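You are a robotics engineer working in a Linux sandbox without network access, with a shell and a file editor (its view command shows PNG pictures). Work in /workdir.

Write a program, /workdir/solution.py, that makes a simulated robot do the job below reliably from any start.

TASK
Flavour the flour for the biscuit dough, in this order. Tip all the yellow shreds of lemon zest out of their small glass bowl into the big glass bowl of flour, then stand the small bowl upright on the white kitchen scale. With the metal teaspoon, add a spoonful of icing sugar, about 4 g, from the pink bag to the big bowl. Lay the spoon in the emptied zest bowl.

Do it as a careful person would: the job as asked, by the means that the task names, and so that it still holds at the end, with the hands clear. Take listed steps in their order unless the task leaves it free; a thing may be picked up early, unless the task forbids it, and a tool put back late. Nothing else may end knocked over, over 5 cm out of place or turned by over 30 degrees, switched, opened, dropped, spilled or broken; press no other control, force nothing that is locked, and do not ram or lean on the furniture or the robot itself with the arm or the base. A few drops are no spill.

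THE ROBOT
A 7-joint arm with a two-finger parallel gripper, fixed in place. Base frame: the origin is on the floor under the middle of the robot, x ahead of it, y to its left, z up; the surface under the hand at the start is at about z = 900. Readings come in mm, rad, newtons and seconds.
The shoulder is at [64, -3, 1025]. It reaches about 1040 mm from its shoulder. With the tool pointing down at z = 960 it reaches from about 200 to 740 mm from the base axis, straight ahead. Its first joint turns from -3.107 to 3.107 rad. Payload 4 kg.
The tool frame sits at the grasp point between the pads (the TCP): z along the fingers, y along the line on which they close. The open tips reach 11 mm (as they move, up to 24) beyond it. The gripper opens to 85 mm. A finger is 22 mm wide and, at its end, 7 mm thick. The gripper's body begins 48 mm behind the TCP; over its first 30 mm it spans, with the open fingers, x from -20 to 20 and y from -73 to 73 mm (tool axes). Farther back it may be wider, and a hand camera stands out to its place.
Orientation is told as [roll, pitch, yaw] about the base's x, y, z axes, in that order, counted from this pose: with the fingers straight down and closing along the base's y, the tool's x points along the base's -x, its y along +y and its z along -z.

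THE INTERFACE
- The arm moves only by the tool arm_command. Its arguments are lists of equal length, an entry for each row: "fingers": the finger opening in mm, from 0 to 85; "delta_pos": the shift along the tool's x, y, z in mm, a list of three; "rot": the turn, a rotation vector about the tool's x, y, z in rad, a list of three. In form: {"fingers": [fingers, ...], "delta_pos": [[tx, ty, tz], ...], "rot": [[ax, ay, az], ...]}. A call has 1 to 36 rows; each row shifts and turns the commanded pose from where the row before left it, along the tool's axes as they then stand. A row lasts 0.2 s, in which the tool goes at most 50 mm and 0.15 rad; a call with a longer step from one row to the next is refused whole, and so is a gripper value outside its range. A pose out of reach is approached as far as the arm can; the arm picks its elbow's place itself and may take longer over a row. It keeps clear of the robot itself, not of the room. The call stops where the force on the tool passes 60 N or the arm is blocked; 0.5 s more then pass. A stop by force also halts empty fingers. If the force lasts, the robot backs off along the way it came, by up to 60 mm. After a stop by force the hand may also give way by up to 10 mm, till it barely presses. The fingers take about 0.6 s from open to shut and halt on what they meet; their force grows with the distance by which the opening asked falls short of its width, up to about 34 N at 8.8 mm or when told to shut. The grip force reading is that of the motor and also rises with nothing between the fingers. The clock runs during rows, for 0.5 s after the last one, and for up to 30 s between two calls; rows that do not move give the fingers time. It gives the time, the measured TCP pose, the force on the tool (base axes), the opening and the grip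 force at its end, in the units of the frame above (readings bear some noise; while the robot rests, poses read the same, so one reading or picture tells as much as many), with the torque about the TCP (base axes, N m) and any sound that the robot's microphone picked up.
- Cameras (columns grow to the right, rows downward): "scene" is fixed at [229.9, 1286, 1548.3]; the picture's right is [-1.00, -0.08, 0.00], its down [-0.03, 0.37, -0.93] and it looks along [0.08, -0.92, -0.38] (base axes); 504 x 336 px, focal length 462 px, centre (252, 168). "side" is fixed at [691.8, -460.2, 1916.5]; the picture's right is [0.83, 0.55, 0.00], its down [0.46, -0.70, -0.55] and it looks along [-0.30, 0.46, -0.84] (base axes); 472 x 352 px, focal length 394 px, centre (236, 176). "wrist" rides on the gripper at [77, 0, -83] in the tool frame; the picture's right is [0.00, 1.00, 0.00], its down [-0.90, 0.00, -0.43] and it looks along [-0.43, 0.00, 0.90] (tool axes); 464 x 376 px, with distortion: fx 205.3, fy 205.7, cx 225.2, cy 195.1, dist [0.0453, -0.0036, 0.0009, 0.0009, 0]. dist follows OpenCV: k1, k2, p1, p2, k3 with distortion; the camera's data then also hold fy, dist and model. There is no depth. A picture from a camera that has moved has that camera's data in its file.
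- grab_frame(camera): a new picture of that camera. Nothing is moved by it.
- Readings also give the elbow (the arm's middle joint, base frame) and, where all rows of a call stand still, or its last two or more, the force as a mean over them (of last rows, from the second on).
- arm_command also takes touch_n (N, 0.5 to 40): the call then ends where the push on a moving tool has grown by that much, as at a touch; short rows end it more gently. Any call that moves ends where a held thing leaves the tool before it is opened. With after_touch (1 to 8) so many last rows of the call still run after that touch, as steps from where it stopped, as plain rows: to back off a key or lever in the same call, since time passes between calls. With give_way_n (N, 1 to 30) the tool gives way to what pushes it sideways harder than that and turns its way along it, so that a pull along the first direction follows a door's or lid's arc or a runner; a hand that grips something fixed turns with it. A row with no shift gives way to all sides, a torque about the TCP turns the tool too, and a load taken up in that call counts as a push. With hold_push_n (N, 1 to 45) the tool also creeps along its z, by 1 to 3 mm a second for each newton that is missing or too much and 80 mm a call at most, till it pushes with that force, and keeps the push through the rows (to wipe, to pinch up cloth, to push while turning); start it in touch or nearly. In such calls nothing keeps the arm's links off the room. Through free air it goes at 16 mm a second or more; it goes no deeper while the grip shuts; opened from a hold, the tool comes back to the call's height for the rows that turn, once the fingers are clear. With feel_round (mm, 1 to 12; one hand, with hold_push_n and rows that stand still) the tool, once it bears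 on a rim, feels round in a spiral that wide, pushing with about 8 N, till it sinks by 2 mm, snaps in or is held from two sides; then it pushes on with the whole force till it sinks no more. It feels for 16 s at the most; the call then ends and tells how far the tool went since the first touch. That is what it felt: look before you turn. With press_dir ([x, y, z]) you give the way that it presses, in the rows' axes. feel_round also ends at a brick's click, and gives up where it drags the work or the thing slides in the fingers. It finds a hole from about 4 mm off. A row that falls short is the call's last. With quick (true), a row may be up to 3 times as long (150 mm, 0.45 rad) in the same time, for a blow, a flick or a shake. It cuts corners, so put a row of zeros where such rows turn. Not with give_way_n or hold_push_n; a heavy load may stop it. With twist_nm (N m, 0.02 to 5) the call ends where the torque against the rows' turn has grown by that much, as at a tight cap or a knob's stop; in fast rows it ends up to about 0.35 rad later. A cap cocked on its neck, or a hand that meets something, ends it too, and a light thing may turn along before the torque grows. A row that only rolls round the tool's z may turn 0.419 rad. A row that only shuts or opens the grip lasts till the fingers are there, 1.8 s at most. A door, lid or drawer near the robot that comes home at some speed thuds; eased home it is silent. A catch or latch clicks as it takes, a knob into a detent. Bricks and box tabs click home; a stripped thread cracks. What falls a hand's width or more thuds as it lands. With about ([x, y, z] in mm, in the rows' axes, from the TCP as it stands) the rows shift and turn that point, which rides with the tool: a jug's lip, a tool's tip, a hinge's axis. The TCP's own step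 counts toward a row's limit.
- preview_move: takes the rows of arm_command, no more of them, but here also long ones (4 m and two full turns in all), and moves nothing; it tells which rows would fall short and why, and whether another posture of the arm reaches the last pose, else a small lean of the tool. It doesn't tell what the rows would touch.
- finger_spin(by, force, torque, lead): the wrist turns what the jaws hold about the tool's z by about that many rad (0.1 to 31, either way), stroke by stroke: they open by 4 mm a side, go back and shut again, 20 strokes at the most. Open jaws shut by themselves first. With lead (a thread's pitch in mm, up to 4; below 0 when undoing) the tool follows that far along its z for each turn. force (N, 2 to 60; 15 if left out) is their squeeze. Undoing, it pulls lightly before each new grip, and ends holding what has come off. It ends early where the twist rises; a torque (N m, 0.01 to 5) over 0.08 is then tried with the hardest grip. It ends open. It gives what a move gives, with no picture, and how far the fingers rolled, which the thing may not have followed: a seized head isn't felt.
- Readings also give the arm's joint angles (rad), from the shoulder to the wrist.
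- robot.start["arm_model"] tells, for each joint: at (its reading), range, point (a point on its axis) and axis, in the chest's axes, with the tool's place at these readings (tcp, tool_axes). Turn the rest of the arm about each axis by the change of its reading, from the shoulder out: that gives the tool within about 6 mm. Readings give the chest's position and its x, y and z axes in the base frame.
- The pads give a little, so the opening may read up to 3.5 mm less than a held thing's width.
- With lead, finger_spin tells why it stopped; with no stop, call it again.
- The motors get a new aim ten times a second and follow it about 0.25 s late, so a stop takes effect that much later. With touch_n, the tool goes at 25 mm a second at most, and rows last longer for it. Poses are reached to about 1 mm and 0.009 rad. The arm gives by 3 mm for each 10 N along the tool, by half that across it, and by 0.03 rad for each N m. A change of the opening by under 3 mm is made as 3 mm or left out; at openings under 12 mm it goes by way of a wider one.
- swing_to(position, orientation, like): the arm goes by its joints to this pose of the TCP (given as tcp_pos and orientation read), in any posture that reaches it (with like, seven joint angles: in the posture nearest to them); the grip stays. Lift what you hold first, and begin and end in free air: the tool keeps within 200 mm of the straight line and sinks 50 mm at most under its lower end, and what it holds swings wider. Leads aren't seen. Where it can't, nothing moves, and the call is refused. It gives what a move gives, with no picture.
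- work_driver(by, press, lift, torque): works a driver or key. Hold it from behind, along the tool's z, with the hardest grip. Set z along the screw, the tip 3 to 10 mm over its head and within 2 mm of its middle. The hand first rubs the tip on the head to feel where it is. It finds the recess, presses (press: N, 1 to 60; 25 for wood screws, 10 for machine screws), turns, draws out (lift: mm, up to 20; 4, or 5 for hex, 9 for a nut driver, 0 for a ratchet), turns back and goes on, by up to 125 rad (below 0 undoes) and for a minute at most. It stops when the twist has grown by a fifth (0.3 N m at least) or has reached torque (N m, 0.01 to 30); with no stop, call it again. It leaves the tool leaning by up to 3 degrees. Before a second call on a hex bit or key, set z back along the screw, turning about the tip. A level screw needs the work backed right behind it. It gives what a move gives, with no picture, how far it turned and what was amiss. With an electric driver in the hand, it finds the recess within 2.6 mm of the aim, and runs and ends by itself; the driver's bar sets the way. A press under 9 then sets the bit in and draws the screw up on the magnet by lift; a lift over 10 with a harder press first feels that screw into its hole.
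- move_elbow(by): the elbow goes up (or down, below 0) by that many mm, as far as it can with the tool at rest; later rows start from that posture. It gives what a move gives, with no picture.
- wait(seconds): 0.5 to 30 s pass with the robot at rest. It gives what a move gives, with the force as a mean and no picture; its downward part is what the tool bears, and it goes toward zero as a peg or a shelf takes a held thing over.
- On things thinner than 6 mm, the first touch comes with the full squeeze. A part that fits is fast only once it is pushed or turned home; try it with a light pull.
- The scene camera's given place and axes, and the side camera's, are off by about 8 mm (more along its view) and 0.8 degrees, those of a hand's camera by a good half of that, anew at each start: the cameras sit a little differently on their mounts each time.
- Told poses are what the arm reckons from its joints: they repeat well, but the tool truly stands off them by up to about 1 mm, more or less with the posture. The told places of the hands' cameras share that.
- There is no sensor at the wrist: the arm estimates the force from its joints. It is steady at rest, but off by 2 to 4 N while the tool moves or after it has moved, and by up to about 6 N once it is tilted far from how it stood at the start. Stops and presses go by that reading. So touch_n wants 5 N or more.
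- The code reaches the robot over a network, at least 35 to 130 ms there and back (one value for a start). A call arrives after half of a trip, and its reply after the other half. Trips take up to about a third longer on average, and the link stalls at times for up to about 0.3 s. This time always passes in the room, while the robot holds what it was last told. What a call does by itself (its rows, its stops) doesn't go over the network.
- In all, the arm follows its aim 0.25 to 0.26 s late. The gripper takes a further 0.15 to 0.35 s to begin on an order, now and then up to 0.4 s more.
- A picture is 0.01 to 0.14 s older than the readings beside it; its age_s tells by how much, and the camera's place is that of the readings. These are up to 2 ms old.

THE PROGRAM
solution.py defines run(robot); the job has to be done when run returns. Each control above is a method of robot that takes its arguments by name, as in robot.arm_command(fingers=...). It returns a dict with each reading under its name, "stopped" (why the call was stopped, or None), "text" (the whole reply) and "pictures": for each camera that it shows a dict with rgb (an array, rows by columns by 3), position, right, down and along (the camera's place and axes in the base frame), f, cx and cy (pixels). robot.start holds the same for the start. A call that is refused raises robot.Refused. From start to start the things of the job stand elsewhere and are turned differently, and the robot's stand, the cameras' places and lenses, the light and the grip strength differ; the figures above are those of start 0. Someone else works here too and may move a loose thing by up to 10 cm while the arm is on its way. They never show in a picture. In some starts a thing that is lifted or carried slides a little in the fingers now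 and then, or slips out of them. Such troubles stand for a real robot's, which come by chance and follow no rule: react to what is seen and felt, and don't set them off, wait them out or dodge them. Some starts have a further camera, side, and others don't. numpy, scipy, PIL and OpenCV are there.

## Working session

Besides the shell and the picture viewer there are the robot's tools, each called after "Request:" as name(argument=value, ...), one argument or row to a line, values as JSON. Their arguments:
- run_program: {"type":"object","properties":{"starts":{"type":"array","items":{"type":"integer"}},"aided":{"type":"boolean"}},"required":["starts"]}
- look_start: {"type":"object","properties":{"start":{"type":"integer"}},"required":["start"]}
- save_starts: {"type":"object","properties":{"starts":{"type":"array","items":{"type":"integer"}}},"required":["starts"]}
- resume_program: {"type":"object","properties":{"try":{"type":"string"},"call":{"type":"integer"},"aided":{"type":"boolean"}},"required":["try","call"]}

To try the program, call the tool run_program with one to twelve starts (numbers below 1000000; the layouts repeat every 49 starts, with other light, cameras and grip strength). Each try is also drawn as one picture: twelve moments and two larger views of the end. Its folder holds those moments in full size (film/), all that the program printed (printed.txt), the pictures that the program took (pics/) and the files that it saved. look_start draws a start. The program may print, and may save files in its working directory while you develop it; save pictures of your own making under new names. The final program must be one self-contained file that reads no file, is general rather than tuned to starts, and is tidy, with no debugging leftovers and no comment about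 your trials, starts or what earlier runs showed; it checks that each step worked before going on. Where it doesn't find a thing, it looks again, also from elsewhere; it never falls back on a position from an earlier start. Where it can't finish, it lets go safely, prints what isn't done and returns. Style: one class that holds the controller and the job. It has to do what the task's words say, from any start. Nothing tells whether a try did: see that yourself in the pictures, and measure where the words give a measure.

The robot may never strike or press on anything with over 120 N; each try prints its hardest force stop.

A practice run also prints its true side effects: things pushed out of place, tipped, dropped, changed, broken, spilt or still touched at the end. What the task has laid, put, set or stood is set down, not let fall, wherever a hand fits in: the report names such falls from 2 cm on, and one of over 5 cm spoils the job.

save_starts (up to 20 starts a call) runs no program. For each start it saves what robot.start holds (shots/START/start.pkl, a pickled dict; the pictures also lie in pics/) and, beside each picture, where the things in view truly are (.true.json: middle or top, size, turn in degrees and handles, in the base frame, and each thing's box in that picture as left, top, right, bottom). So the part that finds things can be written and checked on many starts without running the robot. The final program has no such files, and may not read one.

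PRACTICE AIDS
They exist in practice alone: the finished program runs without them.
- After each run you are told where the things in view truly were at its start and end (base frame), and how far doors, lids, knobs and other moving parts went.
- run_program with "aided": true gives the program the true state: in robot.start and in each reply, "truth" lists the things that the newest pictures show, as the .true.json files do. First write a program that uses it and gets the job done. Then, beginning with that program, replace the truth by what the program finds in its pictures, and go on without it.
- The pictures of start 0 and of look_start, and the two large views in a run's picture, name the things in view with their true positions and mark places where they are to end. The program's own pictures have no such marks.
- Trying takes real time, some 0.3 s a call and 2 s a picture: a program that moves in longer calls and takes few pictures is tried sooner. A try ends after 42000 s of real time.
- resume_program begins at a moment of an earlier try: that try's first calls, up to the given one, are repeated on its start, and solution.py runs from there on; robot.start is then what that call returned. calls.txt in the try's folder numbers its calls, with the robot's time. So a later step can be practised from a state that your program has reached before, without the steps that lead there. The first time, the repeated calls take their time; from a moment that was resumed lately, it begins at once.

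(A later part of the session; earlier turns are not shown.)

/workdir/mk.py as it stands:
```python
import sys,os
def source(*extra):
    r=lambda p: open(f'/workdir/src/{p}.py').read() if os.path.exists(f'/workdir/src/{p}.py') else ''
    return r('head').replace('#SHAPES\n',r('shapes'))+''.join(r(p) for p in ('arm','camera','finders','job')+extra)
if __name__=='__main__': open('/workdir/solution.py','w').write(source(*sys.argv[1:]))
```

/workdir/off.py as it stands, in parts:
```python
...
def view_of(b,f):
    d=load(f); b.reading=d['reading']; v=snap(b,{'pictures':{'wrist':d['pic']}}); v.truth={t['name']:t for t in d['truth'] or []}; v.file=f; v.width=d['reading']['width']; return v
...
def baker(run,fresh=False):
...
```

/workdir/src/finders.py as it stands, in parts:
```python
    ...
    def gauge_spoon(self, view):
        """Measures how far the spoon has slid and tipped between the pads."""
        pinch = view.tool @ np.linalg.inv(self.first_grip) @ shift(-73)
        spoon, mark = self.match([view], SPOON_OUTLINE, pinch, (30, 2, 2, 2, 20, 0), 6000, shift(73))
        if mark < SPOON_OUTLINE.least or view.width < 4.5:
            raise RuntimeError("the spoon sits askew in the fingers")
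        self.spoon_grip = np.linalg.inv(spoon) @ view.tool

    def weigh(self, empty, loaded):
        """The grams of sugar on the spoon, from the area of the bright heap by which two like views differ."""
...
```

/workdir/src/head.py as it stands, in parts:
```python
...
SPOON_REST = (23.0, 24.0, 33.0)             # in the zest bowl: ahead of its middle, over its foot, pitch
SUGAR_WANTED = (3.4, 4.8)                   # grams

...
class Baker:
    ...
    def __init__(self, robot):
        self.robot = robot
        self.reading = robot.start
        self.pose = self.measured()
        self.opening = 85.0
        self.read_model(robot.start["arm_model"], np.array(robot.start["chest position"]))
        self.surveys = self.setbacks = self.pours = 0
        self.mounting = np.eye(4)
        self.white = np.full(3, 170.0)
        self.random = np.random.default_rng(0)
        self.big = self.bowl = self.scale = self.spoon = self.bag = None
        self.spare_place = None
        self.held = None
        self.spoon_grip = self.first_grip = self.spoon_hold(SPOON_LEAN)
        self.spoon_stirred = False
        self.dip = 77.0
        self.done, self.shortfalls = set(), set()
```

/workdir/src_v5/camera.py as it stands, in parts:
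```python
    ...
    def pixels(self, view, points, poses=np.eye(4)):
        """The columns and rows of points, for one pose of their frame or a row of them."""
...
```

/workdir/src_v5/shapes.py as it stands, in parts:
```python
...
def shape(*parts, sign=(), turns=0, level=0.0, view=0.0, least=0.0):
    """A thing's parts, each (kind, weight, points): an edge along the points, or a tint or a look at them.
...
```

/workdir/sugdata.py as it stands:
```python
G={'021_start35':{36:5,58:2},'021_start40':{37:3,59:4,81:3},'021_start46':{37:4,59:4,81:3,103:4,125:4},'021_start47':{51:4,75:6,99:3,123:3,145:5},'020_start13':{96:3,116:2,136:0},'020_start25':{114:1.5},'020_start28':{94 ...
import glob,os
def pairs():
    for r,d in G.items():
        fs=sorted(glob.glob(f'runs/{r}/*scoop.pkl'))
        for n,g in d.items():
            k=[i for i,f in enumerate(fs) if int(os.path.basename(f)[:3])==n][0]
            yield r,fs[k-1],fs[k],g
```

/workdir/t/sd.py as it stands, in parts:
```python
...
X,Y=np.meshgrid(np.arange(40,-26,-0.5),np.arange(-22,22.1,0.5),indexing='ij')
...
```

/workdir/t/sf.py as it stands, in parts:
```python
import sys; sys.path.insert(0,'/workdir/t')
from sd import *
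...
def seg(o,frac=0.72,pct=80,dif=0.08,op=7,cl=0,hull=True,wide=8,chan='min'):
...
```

```bash
cd /workdir && cat src/arm.py && cat src/shapes.py && cat chk.py && ls runs | tail -40
```

```text
    # ---- Kinematics and planning ----

    def read_model(self, model, chest):
        self.rest = np.array(model["at"])
        self.low, self.high = np.array(model["range"]).T
        self.points = np.array(model["point"]) + chest
        self.axes = np.array(model["axis"]) / np.linalg.norm(model["axis"], axis=1)[:, None]
        self.twists = np.zeros((7, 4, 4))
        for twist, point, axis in zip(self.twists, self.points, self.axes):
            twist[:3, :3] = np.cross(np.eye(3), axis)
            twist[:3, 3] = np.cross(point, axis)
        self.tool = shift(*(np.array(model["tcp"]) + chest))
        self.tool[:3, :3] = Rotation.from_matrix(np.transpose(model["tool_axes"])).as_matrix()

    def forward(self, joints):
        """For rows of joint angles: the tool's poses and the joints' points and axes."""
        chain = np.tile(np.eye(4), (len(joints), 1, 1))
        points, axes = [], []
        for k, twist in enumerate(self.twists):
            points.append(chain[:, :3, :3] @ self.points[k] + chain[:, :3, 3])
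            axes.append(chain[:, :3, :3] @ self.axes[k])
            angle = (joints[:, k] - self.rest[k])[:, None, None]
            chain = chain @ (np.eye(4) + np.sin(angle) * twist + (1 - np.cos(angle)) * (twist @ twist))
        return chain @ self.tool, np.stack(points, 1), np.stack(axes, 1)

    def inverse(self, joints, goals, rounds, ease=0.0, size=6):
        """Least-motion steps towards the goals (their positions alone with size 3).

        With ease the spare freedom is used to back off the joints' limits.
        """
        for _ in range(rounds):
            poses, points, axes = self.forward(joints)
            twist = Rotation.from_matrix(goals[:, :3, :3] @ poses[:, :3, :3].transpose(0, 2, 1))
            error = np.c_[(goals[:, :3, 3] - poses[:, :3, 3]) / 400, twist.as_rotvec()][:, :size]
            gains = np.dstack([np.cross(axes, poses[:, None, :3, 3] - points) / 400, axes])[..., :size]
            relief = ease * (np.clip(joints, self.low + 0.4, self.high - 0.4) - joints)
            rest = error - np.einsum("nji,nj->ni", gains, relief)
            normal = gains.transpose(0, 2, 1) @ gains + 5e-4 * np.eye(size)
            change = relief + (gains @ np.linalg.solve(normal, rest[..., None]))[..., 0]
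            change /= np.maximum(1, np.abs(change).max(1, keepdims=True) / 0.3)
            joints = np.clip(joints + change, self.low, self.high)
        return joints, np.abs(error).max(1), points

    def room(self, poses, points, things):
        """The least gap between the hand or arm and the upright tubes in things."""
        hand = np.einsum("nij,kj->nki", poses[:, :3, :3], HAND_BALLS[:, :3]) + poses[:, None, :3, 3]
        shoulder, elbow, wrist = points[:, 1], points[:, 3], points[:, 5]
        arm = np.stack([(shoulder + elbow) / 2, elbow, (elbow + wrist) / 2], 1)
        balls, radii = np.concatenate([hand, arm], 1), np.r_[HAND_BALLS[:, 3], 55, 65, 50]
        gap = balls[..., 2] - COUNTER - 25
        for x, y, inner, outer, top in [MAST, *things]:
            out = np.hypot(balls[..., 0] - x, balls[..., 1] - y)
            gap = np.minimum(gap, np.hypot(out - np.clip(out, inner, outer), np.maximum(balls[..., 2] - top, 0)))
        return (gap - radii).min(1)

    def obstacles(self, but=None):
        tubes = (("big", BIG_RADIUS - 8, BIG_RADIUS, BIG_HEIGHT), ("big", 0, BIG_RADIUS, BIG_HEIGHT - 20),
                 ("bag", 0, BAG_RADIUS, BAG_HEIGHT), ("bowl", 0, BOWL_RADIUS, BOWL_HEIGHT))
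        return [(*place[:2, 3], inner, outer, place[2, 3] + height) for name, inner, outer, height in tubes
                if name not in (but, self.held) and (place := getattr(self, name)) is not None]

    def plan(self, ways, swing, but=None):
        """Picks the best of ways, each (cost, poses, choice), that the arm can follow.

        With swing the arm may begin in any posture, else it goes on from where it is.
        The more setbacks there have been, the more the pick is left to chance.
        Gives the way's poses, its choice and the posture to begin in.
        """
        keys = np.array([([] if swing else [self.pose]) + poses for _, poses, _ in ways])
        now = np.array(self.reading["joint angles"])
        if swing:
            seeds = np.array([[0.8 * elbow, 0.6, elbow, 1.4, 0, 1.2, roll]
                              for elbow in (0, -0.6, 0.6, -1.2, 1.2) for roll in (-2, 0, 2)])
            way = np.repeat(np.arange(len(ways)), len(seeds))
            joints = np.tile(seeds, (len(ways), 1))
            joints[:, 0] += np.arctan2(keys[way, 0, 1, 3], keys[way, 0, 0, 3] - self.points[0, 0])
            joints = self.inverse(joints, keys[way, 0], 25, ease=0.3)[0]
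        else:
            way = np.arange(len(ways))
            joints = np.tile(now, (len(ways), 1))
        first = joints
        cost = np.array([cost for cost, _, _ in ways])[way] + 0.04 * np.abs(first - now).sum(1)
        cost += 0.05 * self.setbacks * self.random.random(len(way))
        strain = np.zeros(len(way))
        things = self.obstacles(but)
        path = [keys[:, 0]] if swing else []
        for k in range(1, keys.shape[1]):
            path += between(keys[:, k - 1], keys[:, k], 45, 9)
        for poses in path:
            after, miss, points = self.inverse(joints, poses[way], 4)
            slack = np.minimum(after - self.low, self.high - after)
            slack[:, 3] = np.minimum(slack[:, 3], after[:, 3] - 0.15)
            slack, gap = slack.min(1), self.room(poses[way], points, things)
            strain = np.maximum(strain, 8 * np.maximum(0.25 - slack, 0) + np.maximum(25 - gap, 0) / 10
                                + 0.25 * np.abs(after[:, 2]) + np.maximum(1300 - points[:, 3, 2], 0) / 200)
            cost += 0.04 * np.abs(after - joints).sum(1)
            good = (miss < 4e-3) & (slack > 0.06) & (gap > 2)
            if not good.any():
                raise RuntimeError("the arm has no way to do that")
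            way, joints, first, cost, strain = way[good], after[good], first[good], cost[good], strain[good]
        best = np.argmin(cost + strain)
        return ways[way[best]][1], ways[way[best]][2], first[best]

    # ---- Motion ----

    def measured(self):
        pose = shift(*self.reading["tcp_pos"])
        pose[:3, :3] = Rotation.from_euler("xyz", self.reading["orientation"]).as_matrix() @ READ_ZERO
        return pose

    def move(self, *goals, step=35.0, angle=7.0, **options):
        """Goes through the goals in straight lines. True if a touch that was asked for ended it."""
        path = [self.pose]
        for goal in goals:
            path += [poses[0] for poses in between(path[-1][None], goal[None], step, angle)]
        for k in range(0, len(path) - 1, 36):
            part = path[k:k + 37]
            rows = np.linalg.inv(part[:-1]) @ np.array(part[1:])
            self.reading = self.robot.arm_command(
                fingers=[self.opening] * len(rows), delta_pos=rows[:, :3, 3].tolist(),
                rot=Rotation.from_matrix(rows[:, :3, :3]).as_rotvec().tolist(), **options)
            actual, why = self.measured(), self.reading["stopped"] or ""
            if "as much as was asked" in why:
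                self.pose = min(part, key=lambda pose: apart(pose, actual)[0]).copy()
                self.pose[:3, 3] = actual[:3, 3]
                return True
            if why or "out of reach" in self.reading["text"]:
                self.pose = actual
                raise RuntimeError(why or "a pose was out of reach")
            self.pose = part[-1].copy()
            if apart(self.pose, actual)[0] > 2:
                self.pose[:3, 3] = actual[:3, 3]
        return False

    def fingers(self, opening):
        self.opening = float(opening)
        self.move(self.pose, self.pose, self.pose)
        return self.reading["width"]

    def stages(self, start, goal, depth=0):
        """Postures on the way to goal, between which the tool keeps high and near the straight line."""
        parts = np.linspace(0, 1, 9)[:, None]
        track = self.forward(start + parts * (goal - start))[0][:, :3, 3]
        off = track - (track[0] + parts * (track[-1] - track[0]))
        if depth > 3 or (off[:, 2].min() > -15 and np.linalg.norm(off, axis=1).max() < 120):
            return [goal]
        target = shift(*(track[4, :2] - off[4, :2] / 2), max(track[0, 2], track[-1, 2]))
        middle = self.inverse((start + goal)[None] / 2, target[None], 12, ease=0.2, size=3)[0][0]
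        return self.stages(start, middle, depth + 1) + self.stages(middle, goal, depth + 1)

    def climb(self, joints, height):
        """Postures that raise the tool straight to height, letting it lean as suits the joints."""
        x, y, z = self.forward(joints[None])[0][0, :3, 3]
        postures = [joints]
        for level in np.linspace(z, max(z, height), int(max(0, height - z) // 25) + 1)[1:]:
            postures.append(self.inverse(postures[-1][None], shift(x, y, level)[None], 4, ease=0.05, size=3)[0][0])
        return np.array(postures)

    def rise(self, height):
        self.move(*self.forward(self.climb(np.array(self.reading["joint angles"]), height))[0][1:])

    def swing(self, joints, goal):
        """Goes by the joints to a pose in free air; where that is refused, rows follow the same way."""
        try:
            self.reading = self.robot.swing_to(
                position=goal[:3, 3].tolist(), like=joints.tolist(),
                orientation=Rotation.from_matrix(goal[:3, :3] @ READ_ZERO).as_euler("xyz").tolist())
        except self.robot.Refused:
            self.move(*self.forward(np.linspace(self.reading["joint angles"], joints, 13)[1:-1])[0], goal)
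            return
        self.pose = goal if apart(goal, self.measured())[0] < 3 else self.measured()
        if self.reading["stopped"]:
            raise RuntimeError(self.reading["stopped"])

    def begin(self, ways, but=None):
        """Goes over everything to the first pose of the best way; gives that way's choice."""
        poses, choice, posture = self.plan(ways, swing=True, but=but)
        height = COUNTER + (300 if self.held else 220)
        self.rise(height)
        descent = self.climb(posture, height)[::-1]
        goals = [*self.forward(descent)[0][:-1], poses[0]]
        stages = self.stages(np.array(self.reading["joint angles"]), descent[0])
        for joints, goal in zip(stages, [*self.forward(np.array(stages))[0][:-1], goals[0]]):
            self.swing(joints, goal)
        self.move(*goals[1:])
        return choice

    def look_from(self, x, y, z, yaws=range(-90, 91, 30), leans=(0, 12)):
        """A picture from the camera at that place, looking down; yaws count from the way outward."""
        outward = np.degrees(np.arctan2(y, x))
        self.begin([(lean / 20, [stand(x, y, z, outward + yaw, lean) @ DOWN @ np.linalg.inv(CAMERA)], None)
                    for yaw, lean in product(yaws, leans)])
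        return self.snap()

def ring(radius, height, count=36):
    angles = np.linspace(0, 2 * np.pi, count + 1)
    return np.c_[radius * np.cos(angles), radius * np.sin(angles), np.full(count + 1, height)]


def trace(corners, step):
    """Points about step apart along the line through the corners."""
    pieces = [np.linspace(a, b, max(1, round(np.linalg.norm(np.subtract(b, a)) / step)), endpoint=False)
              for a, b in zip(corners, corners[1:])]
    return np.vstack([*pieces, corners[-1]])


def oblong(middle, half_x, half_y, cut, step):
    """Points round a level rectangle with its corners cut."""
    half = [(half_x, half_y - cut, 0), (half_x - cut, half_y, 0), (cut - half_x, half_y, 0), (-half_x, half_y - cut, 0)]
    return trace([*half, *np.negative(half), half[0]], step) + middle


def both_sides(line):
    """Along the line and back along its mirror image."""
    return np.vstack([line, np.multiply(line, (1, -1, 1))[::-1]])


def split(kind, weight, line, pieces):
    """A part in pieces, so that each of them has to be seen."""
    cuts = np.linspace(0, len(line) - 1, pieces + 1).round().astype(int)
    return [(kind, weight / pieces, line[a:b + 1]) for a, b in zip(cuts, cuts[1:])]


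def shape(*parts, sign=(), turns=0, level=0.0, view=0.0, least=0.0):
    """A thing's parts, each (kind, weight, points): an edge along the points, or a tint or a look at them.

    sign holds further parts that tell it from its like at a distance, and turns is how far its heading is
    open either way. Its frame stands level over the counter, a close look is taken from view over the
    counter, and least is the mark from which it counts as seen.
    """
    return SimpleNamespace(parts=parts, sign=sign, turns=turns, level=level, view=view, least=least)


EDGE = 0.07     # the slope of brightness that counts as half an edge
# Logarithms of brightness, red over green and blue over green, against the counter's: their means and spreads.
TINTS = {"blue": ((-0.7, -0.5, 0.26), (0.6, 0.2, 0.15)), "zest": ((-0.08, 0.12, -0.42), (0.25, 0.06, 0.16)),
         "grey": ((-0.15, 0.02, -0.03), (0.55, 0.08, 0.1)), "counter": ((-0.1, 0.0, 0.0), (0.3, 0.04, 0.05)),
         "paper": ((-0.2, 0.08, -0.13), (0.35, 0.05, 0.07)), "pink": ((-0.35, 0.5, 0.2), (0.5, 0.2, 0.15)),
         "white": ((0.1, 0.03, -0.04), (0.15, 0.04, 0.04)), "green": ((-0.2, -0.09, -0.12), (0.3, 0.04, 0.05))}
HOLLOW = both_sides([(-22.5, 4, 0), (-18, 9.5, 0), (-12, 13, 0), (-5, 14.2, 0), (2, 13.7, 0), (10, 11.7, 0),
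                     (17, 8.2, 0), (20.5, 5, 0), (22.3, 2, 0)])
HANDLE = trace([(-27, 2, 2), (-40, 2, 3.5), (-60, 2.5, 1), (-85, 3.8, -5), (-105, 4, -8.5), (-116.5, 3.5, -8.5)], 12)
PAD = trace([(11, 49.5, 11), (11, 42.5, 11), (-11, 42.5, 11), (-11, 42.5, -26), (11, 42.5, -26), (11, 49.5, -26),
             (11, 49.5, 11)], 3)
FINGERS = shape(("finger", 1, PAD), ("finger", 1, PAD * (1, -1, 1)))
SPOON_OUTLINE = shape(*split("edge", 6, np.vstack([HOLLOW, HOLLOW[0]]), 6), ("edge", 0.5, HANDLE),
                      ("edge", 0.5, HANDLE * (1, -1, 1)), least=0.15)
CLUTTER = shape(("foreign", 1, ring(22, -SPOON_EDGE) - (102, 0, 0)), least=0.15)    # round the end of the handle
SHAPES = {
    "big": shape(("edge", 1, ring(BIG_RADIUS - 1, BIG_HEIGHT)), ("blue", 1, ring(115, BIG_HEIGHT, 16)),
                 view=400, least=0.25),
    "bowl": shape(("edge", 1, ring(73, BOWL_HEIGHT - 1)), ("edge", 1, ring(65.5, 48)), ("grey", 1, ring(60, 55, 12)),
                  sign=[("zest", 1, np.vstack([ring(10, 10, 6), ring(22, 10, 12), ring(34, 12, 18)]))],
                  view=290, least=0.36),
    "scale": shape(("edge", 2, oblong((0, -18, 0), 85, 110, 9, 20)),
                   ("edge", 0.5, oblong((0, -102, 0), 29.5, 12, 1, 15)),
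                   ("white", 1, oblong((0, 0, 0), 70, 70, 30, 80)), ("green", 0.5, oblong((0, -102, 0), 24, 7, 2, 12)),
                   turns=180, level=SCALE_HEIGHT, view=290, least=0.38),
    "bag": shape(*split("edge", 3, oblong((0, 0, 143), 41.5, 28, 5, 8), 4),
                 *split("paper", 3, oblong((0, 0, 143), 37, 23.5, 4, 8), 6), ("counter", 1, ring(80, 0, 12)),
                 sign=[("pink", 1.3, oblong((0, 0, 50), 44, 30, 8, 20))],
                 turns=90, view=350, least=0.3),
    "spoon": shape(*split("edge", 1, HOLLOW, 2), ("edge", 0.7, both_sides(HANDLE)),
                   ("metal", 0.7, HOLLOW[1:7] * 0.7), ("metal", 0.7, HOLLOW[11:17] * 0.7),
                   ("metal", 0.7, HANDLE[::2] * (1, 0, 1)), ("bare", 1, HOLLOW[1:-1] * 1.4),
                   ("other", 0.3, np.array([(-124, 0, -8.5), (-130, 0, -8.5)])),
                   *(("bare", 0.7, (HANDLE[1::2] + (0, 8, 0)) * (1, side, 1)) for side in (-1, 1)),
                   sign=[*(("open", 1, trace([(-30, 15 * side, -10), (-95, 17 * side, -10)], 8)) for side in (-1, 1)),
                         *split("open", 1.5, HOLLOW[1:-1] * (1.6, 2, 1), 3)],
                   turns=180, level=SPOON_EDGE, view=270, least=0.42),
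}
"""chk.py PREFIX: per try, loaded spoon over the big bowl, after tipping, and the zest bowl at the end"""
import sys,glob,cv2,numpy as np
rows=[]
for d in sorted(sum((glob.glob(f'runs/{p}*') for p in sys.argv[1:]),[])):
    f=sorted(glob.glob(d+'/pics/*_wrist.png'))
    a,b,c=(cv2.imread(f[k]) for k in (-4,-3,-1))
    r=np.hstack([a[60:260,135:315],b[60:260,135:315],c[95:295,125:325]])
    cv2.putText(r,d.split('start')[1],(3,16),0,0.55,(0,255,255),2); rows.append(r)
if len(rows)%2: rows.append(rows[0]*0)
cv2.imwrite('v/chk.png',np.vstack([np.hstack(rows[k:k+2]) for k in range(0,len(rows),2)]))
034_start421
034_start473
034_start523
034_start580
034_start631
034_start681
034_start731
034_start783
034_start786
036_start317
037_start317
038_start731
039_start1030
039_start1082
039_start1132
039_start1182
039_start1232
039_start1282
039_start1332
039_start1382
039_start1432
039_start1482
039_start1532
039_start980
040_start731
041_start12
041_start32
041_start8
042_start4900
042_start4903
042_start4909
042_start4912
042_start4913
042_start4926
042_start4929
042_start4937
042_start4938
042_start4939
042_start4940
042_start4947
```

```bash
cd /workdir && export OMP_NUM_THREADS=1 OPENBLAS_NUM_THREADS=1 && cat t/sf.py && cat > t/sj.py <<'EOF'
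import sys; sys.path.insert(0,'/workdir/t')
from sd import *
from sugdata import pairs
ims=[]
for r,fe,fl,gg in pairs():
    b=baker(r); ve,vl=view_of(b,fe),view_of(b,fl)
    try: b.gauge_spoon(ve)
    except RuntimeError: continue
    e=b.weigh(ve,vl)
    u,w=b.pixels(vl,np.c_[X.ravel(),Y.ravel(),0*X.ravel()],vl.tool@np.linalg.inv(b.spoon_grip))
    E,L=(cv2.remap(v.rgb,u.reshape(X.shape),w.reshape(X.shape),cv2.INTER_LINEAR) for v in (ve,vl))
    im=np.vstack([cv2.resize(np.uint8((k/b.white*170).clip(0,255)),None,fx=1.6,fy=1.6,interpolation=cv2.INTER_CUBIC) for k in (E,L)])
    cv2.putText(im,f"{r[-2:]} {gg} {e:.1f} {vl.width-ve.width:.1f}",(1,im.shape[0]-4),0,0.5,(255,255,0),2); ims.append((e-gg,im))
ims=[i for _,i in sorted(ims,key=lambda t:-t[0])]
ims+=[ims[0]*0]*(-len(ims)%10)
cv2.imwrite('v/m.png',np.vstack([np.hstack(ims[k:k+10]) for k in range(0,len(ims),10)])[...,::-1])
EOF
python mk.py && python t/sj.py
```

```text
import sys; sys.path.insert(0,'/workdir/t')
from sd import *
import itertools
D=load('t/sd.pkl'); g=np.array([o['g'] for o in D],float)
H=S.HOLLOW[:9]; hollow=np.abs(Y)<np.interp(X,H[:,0],H[:,1],0,0)-0.5
def disk(n): return cv2.getStructuringElement(cv2.MORPH_ELLIPSE,(n,n))
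def seg(o,frac=0.72,pct=80,dif=0.08,op=7,cl=0,hull=True,wide=8,chan='min'):
    f=(lambda a:a.min(-1)) if chan=='min' else (lambda a:a[...,2])
    e,l=f(o['E']/o['white']),f(o['L']/o['white'])
    level=np.percentile(l[hollow&(X>0)],pct)
    near=cv2.dilate(np.uint8(hollow),disk(4*wide+1))>0 if wide else hollow
    changed=np.abs(np.log((l+.02)/(e+.02)))>dif
    m=(l>frac*level)&near&changed
    m=cv2.morphologyEx(np.uint8(m),cv2.MORPH_OPEN,disk(op))
    n,lab,st,_=cv2.connectedComponentsWithStats(m)
    if n>1:
        big=st[1:,4].max(); m=np.uint8(np.isin(lab,[k for k in range(1,n) if st[k,4]>0.25*big]))
    if cl: m=cv2.morphologyEx(m,cv2.MORPH_CLOSE,disk(cl))
    if hull and m.any(): cv2.fillConvexPoly(m,cv2.convexHull(cv2.findNonZero(m)),1)
    return m>0
def score(F):
    F=np.c_[np.ones(len(g)),F]; c=np.linalg.lstsq(F,g,rcond=None)[0]; return (F@c-g).std(),c
if __name__=='__main__':
    R=[]
    for frac,pct,dif,op,(cl,hull),wide in itertools.product((0.6,0.66,0.72,0.78),(70,85),(0.06,0.12,0.2),(5,9),((0,True),(21,False)),(0,4,10)):
        kw=dict(frac=frac,pct=pct,dif=dif,op=op,cl=cl,hull=hull,wide=wide)
        a=np.array([seg(o,**kw).sum()/4 for o in D]); s,c=score(a); R.append((round(s,3),c.round(4),kw))
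    R.sort(key=lambda r:r[0])
    for r in R[:15]: print(r)
    print(R[len(R)//2])
```

View /workdir/v/m.png

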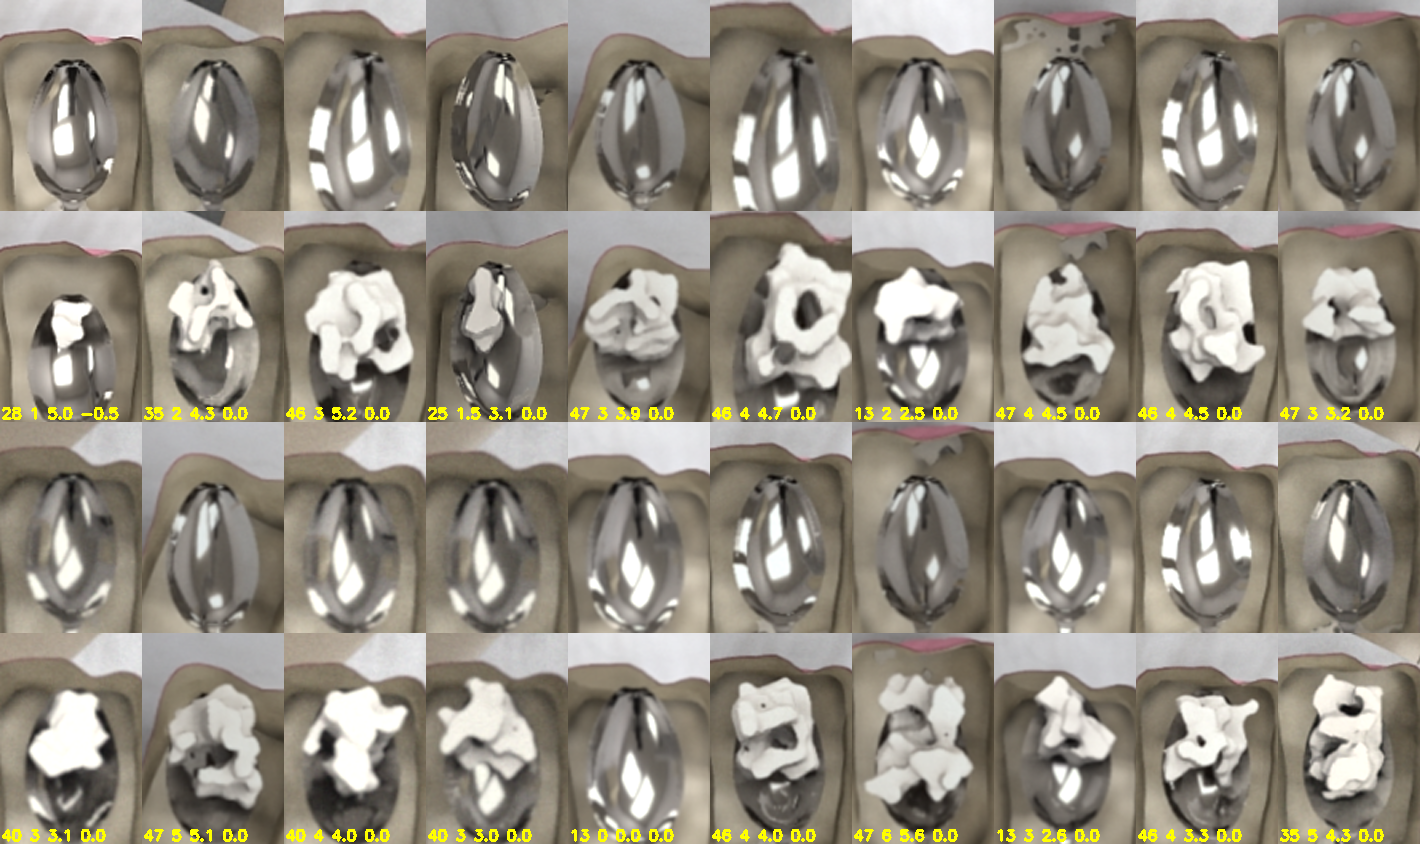

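```bash
cd /workdir && export OMP_NUM_THREADS=1 OPENBLAS_NUM_THREADS=1 && sed -n '/def weigh/,/def zest_left/p' src_v5/finders.py && cat > t/sk.py <<'EOF'
import sys; sys.path.insert(0,'/workdir/t')
import sf
from sf import *
from sugdata import pairs
O=[]
for r,fe,fl,gg in pairs():
    b=baker(r); ve,vl=view_of(b,fe),view_of(b,fl)
    try: b.gauge_spoon(ve)
    except RuntimeError: continue
    if abs(ve.width-vl.width)>0.25 or gg==0: continue
    u,w=b.pixels(vl,np.c_[X.ravel(),Y.ravel(),0*X.ravel()],vl.tool@np.linalg.inv(b.spoon_grip))
    E,L=(cv2.remap(v.rgb,u.reshape(X.shape),w.reshape(X.shape),cv2.INTER_LINEAR) for v in (ve,vl))
    O.append(dict(E=E,L=L,white=b.white,g=gg,run=r,i=0))
A=D+O; G=np.array([o['g'] for o in A],float); n=len(D)
pickle.dump(A,open('t/sa.pkl','wb'))
R=[]
for frac,pct,dif,op,(cl,hull),wide in itertools.product((0.6,0.64,0.68,0.72,0.76),(70,80,90),(0.06,0.12),(5,7,9,11),((0,True),(21,False)),(2,4,8)):
    kw=dict(frac=frac,pct=pct,dif=dif,op=op,cl=cl,hull=hull,wide=wide)
    a=np.array([seg(o,**kw).sum()/4 for o in A]); c=np.polyfit(a,G,1); r=np.polyval(c,a)-G
    R.append((r.std().round(3),r[:n].std().round(2),r[n:].std().round(2),r[n:].mean().round(2),r.max().round(1),r.min().round(1),c.round(4).tolist(),kw))
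R.sort(key=lambda r:r[0])
for r in R[:20]: print(*r)
print(*[r for r in R if r[-1]==dict(frac=0.68,pct=70,dif=0.06,op=5,cl=0,hull=True,wide=4)][0])
EOF
python t/sk.py
```

```text
    def weigh(self, empty, loaded):
        """The grams of sugar on the spoon, from how much of its hollow the heap covers in two like views."""
        x, y = np.meshgrid(np.arange(-23, 23, 0.5), np.arange(-15, 15, 0.5))
        hollow = np.abs(y) < np.interp(x, *HOLLOW[:9, :2].T, 0, 0) - 0.5
        u, v = self.pixels(loaded, np.c_[x.ravel(), y.ravel(), 0 * x.ravel()],
                           loaded.tool @ np.linalg.inv(self.spoon_grip))
        before, after = (cv2.remap((view.rgb / self.white).min(-1), u.reshape(x.shape), v.reshape(x.shape),
                                   cv2.INTER_LINEAR) for view in (empty, loaded))
        metal = np.median(before[hollow])
        glare = cv2.dilate(np.uint8(before > 1.35 * metal), np.ones((3, 3))) > 0
        bright = after > max(1.3 * metal, (metal + np.percentile(after[hollow & ~glare], 88)) / 2)
        heap = cv2.morphologyEx(np.uint8(hollow & bright & ~glare), cv2.MORPH_OPEN, np.ones((4, 4)))
        if heap.any():
            cv2.fillConvexPoly(heap, cv2.convexHull(cv2.findNonZero(heap)), 1)
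        return 7.2 * heap[hollow].mean()

    def zest_left(self, view):
0.686 0.66 0.8 0.15 2.1 -1.5 [0.0051, 0.553] {'frac': 0.68, 'pct': 70, 'dif': 0.06, 'op': 5, 'cl': 0, 'hull': True, 'wide': 4}
0.701 0.68 0.8 0.16 2.0 -1.5 [0.0056, 0.4617] {'frac': 0.68, 'pct': 70, 'dif': 0.06, 'op': 5, 'cl': 0, 'hull': True, 'wide': 2}
0.704 0.69 0.77 0.18 2.0 -1.4 [0.0054, 0.4983] {'frac': 0.64, 'pct': 80, 'dif': 0.06, 'op': 5, 'cl': 0, 'hull': True, 'wide': 2}
0.706 0.69 0.76 0.18 2.0 -1.5 [0.0055, 0.4893] {'frac': 0.64, 'pct': 90, 'dif': 0.06, 'op': 5, 'cl': 0, 'hull': True, 'wide': 2}
0.714 0.68 0.86 0.15 1.9 -1.6 [0.0046, 0.9349] {'frac': 0.68, 'pct': 70, 'dif': 0.12, 'op': 5, 'cl': 0, 'hull': True, 'wide': 8}
0.715 0.7 0.76 0.08 2.0 -1.8 [0.0058, 0.6487] {'frac': 0.64, 'pct': 80, 'dif': 0.06, 'op': 5, 'cl': 21, 'hull': False, 'wide': 2}
0.717 0.7 0.81 0.05 1.7 -1.9 [0.0047, 0.8845] {'frac': 0.68, 'pct': 80, 'dif': 0.12, 'op': 5, 'cl': 0, 'hull': True, 'wide': 8}
0.719 0.71 0.76 0.09 2.0 -1.8 [0.0059, 0.6456] {'frac': 0.64, 'pct': 90, 'dif': 0.06, 'op': 5, 'cl': 21, 'hull': False, 'wide': 2}
0.719 0.7 0.83 0.07 2.2 -1.7 [0.0053, 0.826] {'frac': 0.68, 'pct': 70, 'dif': 0.06, 'op': 5, 'cl': 21, 'hull': False, 'wide': 4}
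0.719 0.69 0.82 0.12 2.0 -1.6 [0.0049, 0.8042] {'frac': 0.68, 'pct': 70, 'dif': 0.12, 'op': 5, 'cl': 0, 'hull': True, 'wide': 4}
0.722 0.7 0.81 0.1 2.2 -1.9 [0.0059, 0.5215] {'frac': 0.6, 'pct': 90, 'dif': 0.06, 'op': 5, 'cl': 21, 'hull': False, 'wide': 2}
0.723 0.7 0.82 0.1 2.2 -1.9 [0.006, 0.4903] {'frac': 0.6, 'pct': 80, 'dif': 0.06, 'op': 5, 'cl': 21, 'hull': False, 'wide': 2}
0.724 0.71 0.79 0.07 2.0 -1.9 [0.0058, 0.7093] {'frac': 0.68, 'pct': 70, 'dif': 0.06, 'op': 5, 'cl': 21, 'hull': False, 'wide': 2}
0.724 0.72 0.77 0.03 1.7 -1.8 [0.0056, 0.703] {'frac': 0.76, 'pct': 70, 'dif': 0.06, 'op': 5, 'cl': 0, 'hull': True, 'wide': 2}
0.727 0.72 0.77 0.03 1.6 -1.9 [0.0055, 0.6847] {'frac': 0.72, 'pct': 80, 'dif': 0.06, 'op': 5, 'cl': 0, 'hull': True, 'wide': 2}
0.73 0.7 0.85 0.11 2.3 -1.8 [0.0059, 0.4887] {'frac': 0.6, 'pct': 70, 'dif': 0.06, 'op': 5, 'cl': 21, 'hull': False, 'wide': 2}
0.73 0.7 0.85 0.05 1.7 -1.8 [0.0056, 0.5885] {'frac': 0.72, 'pct': 70, 'dif': 0.06, 'op': 5, 'cl': 0, 'hull': True, 'wide': 2}
0.731 0.71 0.84 0.04 2.2 -1.6 [0.0056, 0.5861] {'frac': 0.68, 'pct': 70, 'dif': 0.12, 'op': 5, 'cl': 0, 'hull': True, 'wide': 2}
0.732 0.69 0.9 0.11 2.1 -2.0 [0.005, 0.6544] {'frac': 0.68, 'pct': 80, 'dif': 0.06, 'op': 5, 'cl': 0, 'hull': True, 'wide': 4}
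0.733 0.72 0.8 0.11 2.2 -1.8 [0.0058, 0.6006] {'frac': 0.64, 'pct': 70, 'dif': 0.06, 'op': 5, 'cl': 21, 'hull': False, 'wide': 2}
0.686 0.66 0.8 0.15 2.1 -1.5 [0.0051, 0.553] {'frac': 0.68, 'pct': 70, 'dif': 0.06, 'op': 5, 'cl': 0, 'hull': True, 'wide': 4}
```

```bash
cd /workdir && sed -i 's/^SUGAR_WANTED = (3.4, 4.8) /SUGAR_WANTED = (3.4, 4.7) /; s/self.dip = 77.0/self.dip = 78.0/' src/head.py && python mk.py && grep -n "SUGAR_WANTED =\|self.dip = 7" solution.py; grep -nE "truth|pickle|open\(|Spy|Dev\b" solution.py; awk 'length>120' solution.py | wc -l; wc -l solution.py; python -m pyflakes solution.py 2>&1 | head; python -c "import ast;ast.parse(open('solution.py').read())"; cp -r src src_v6; python -c "print([1960+k for k in (14,15,16,17,18,19,20,21,25,26,28,34,35,37,38,39,40,46,47)], 1960%49)"
```

```text
89:SUGAR_WANTED = (3.4, 4.7)                   # grams
189:        self.dip = 78.0
0
1015 solution.py
python3.13: No module named pyflakes
[1974, 1975, 1976, 1977, 1978, 1979, 1980, 1981, 1985, 1986, 1988, 1994, 1995, 1997, 1998, 1999, 2000, 2006, 2007] 0
```

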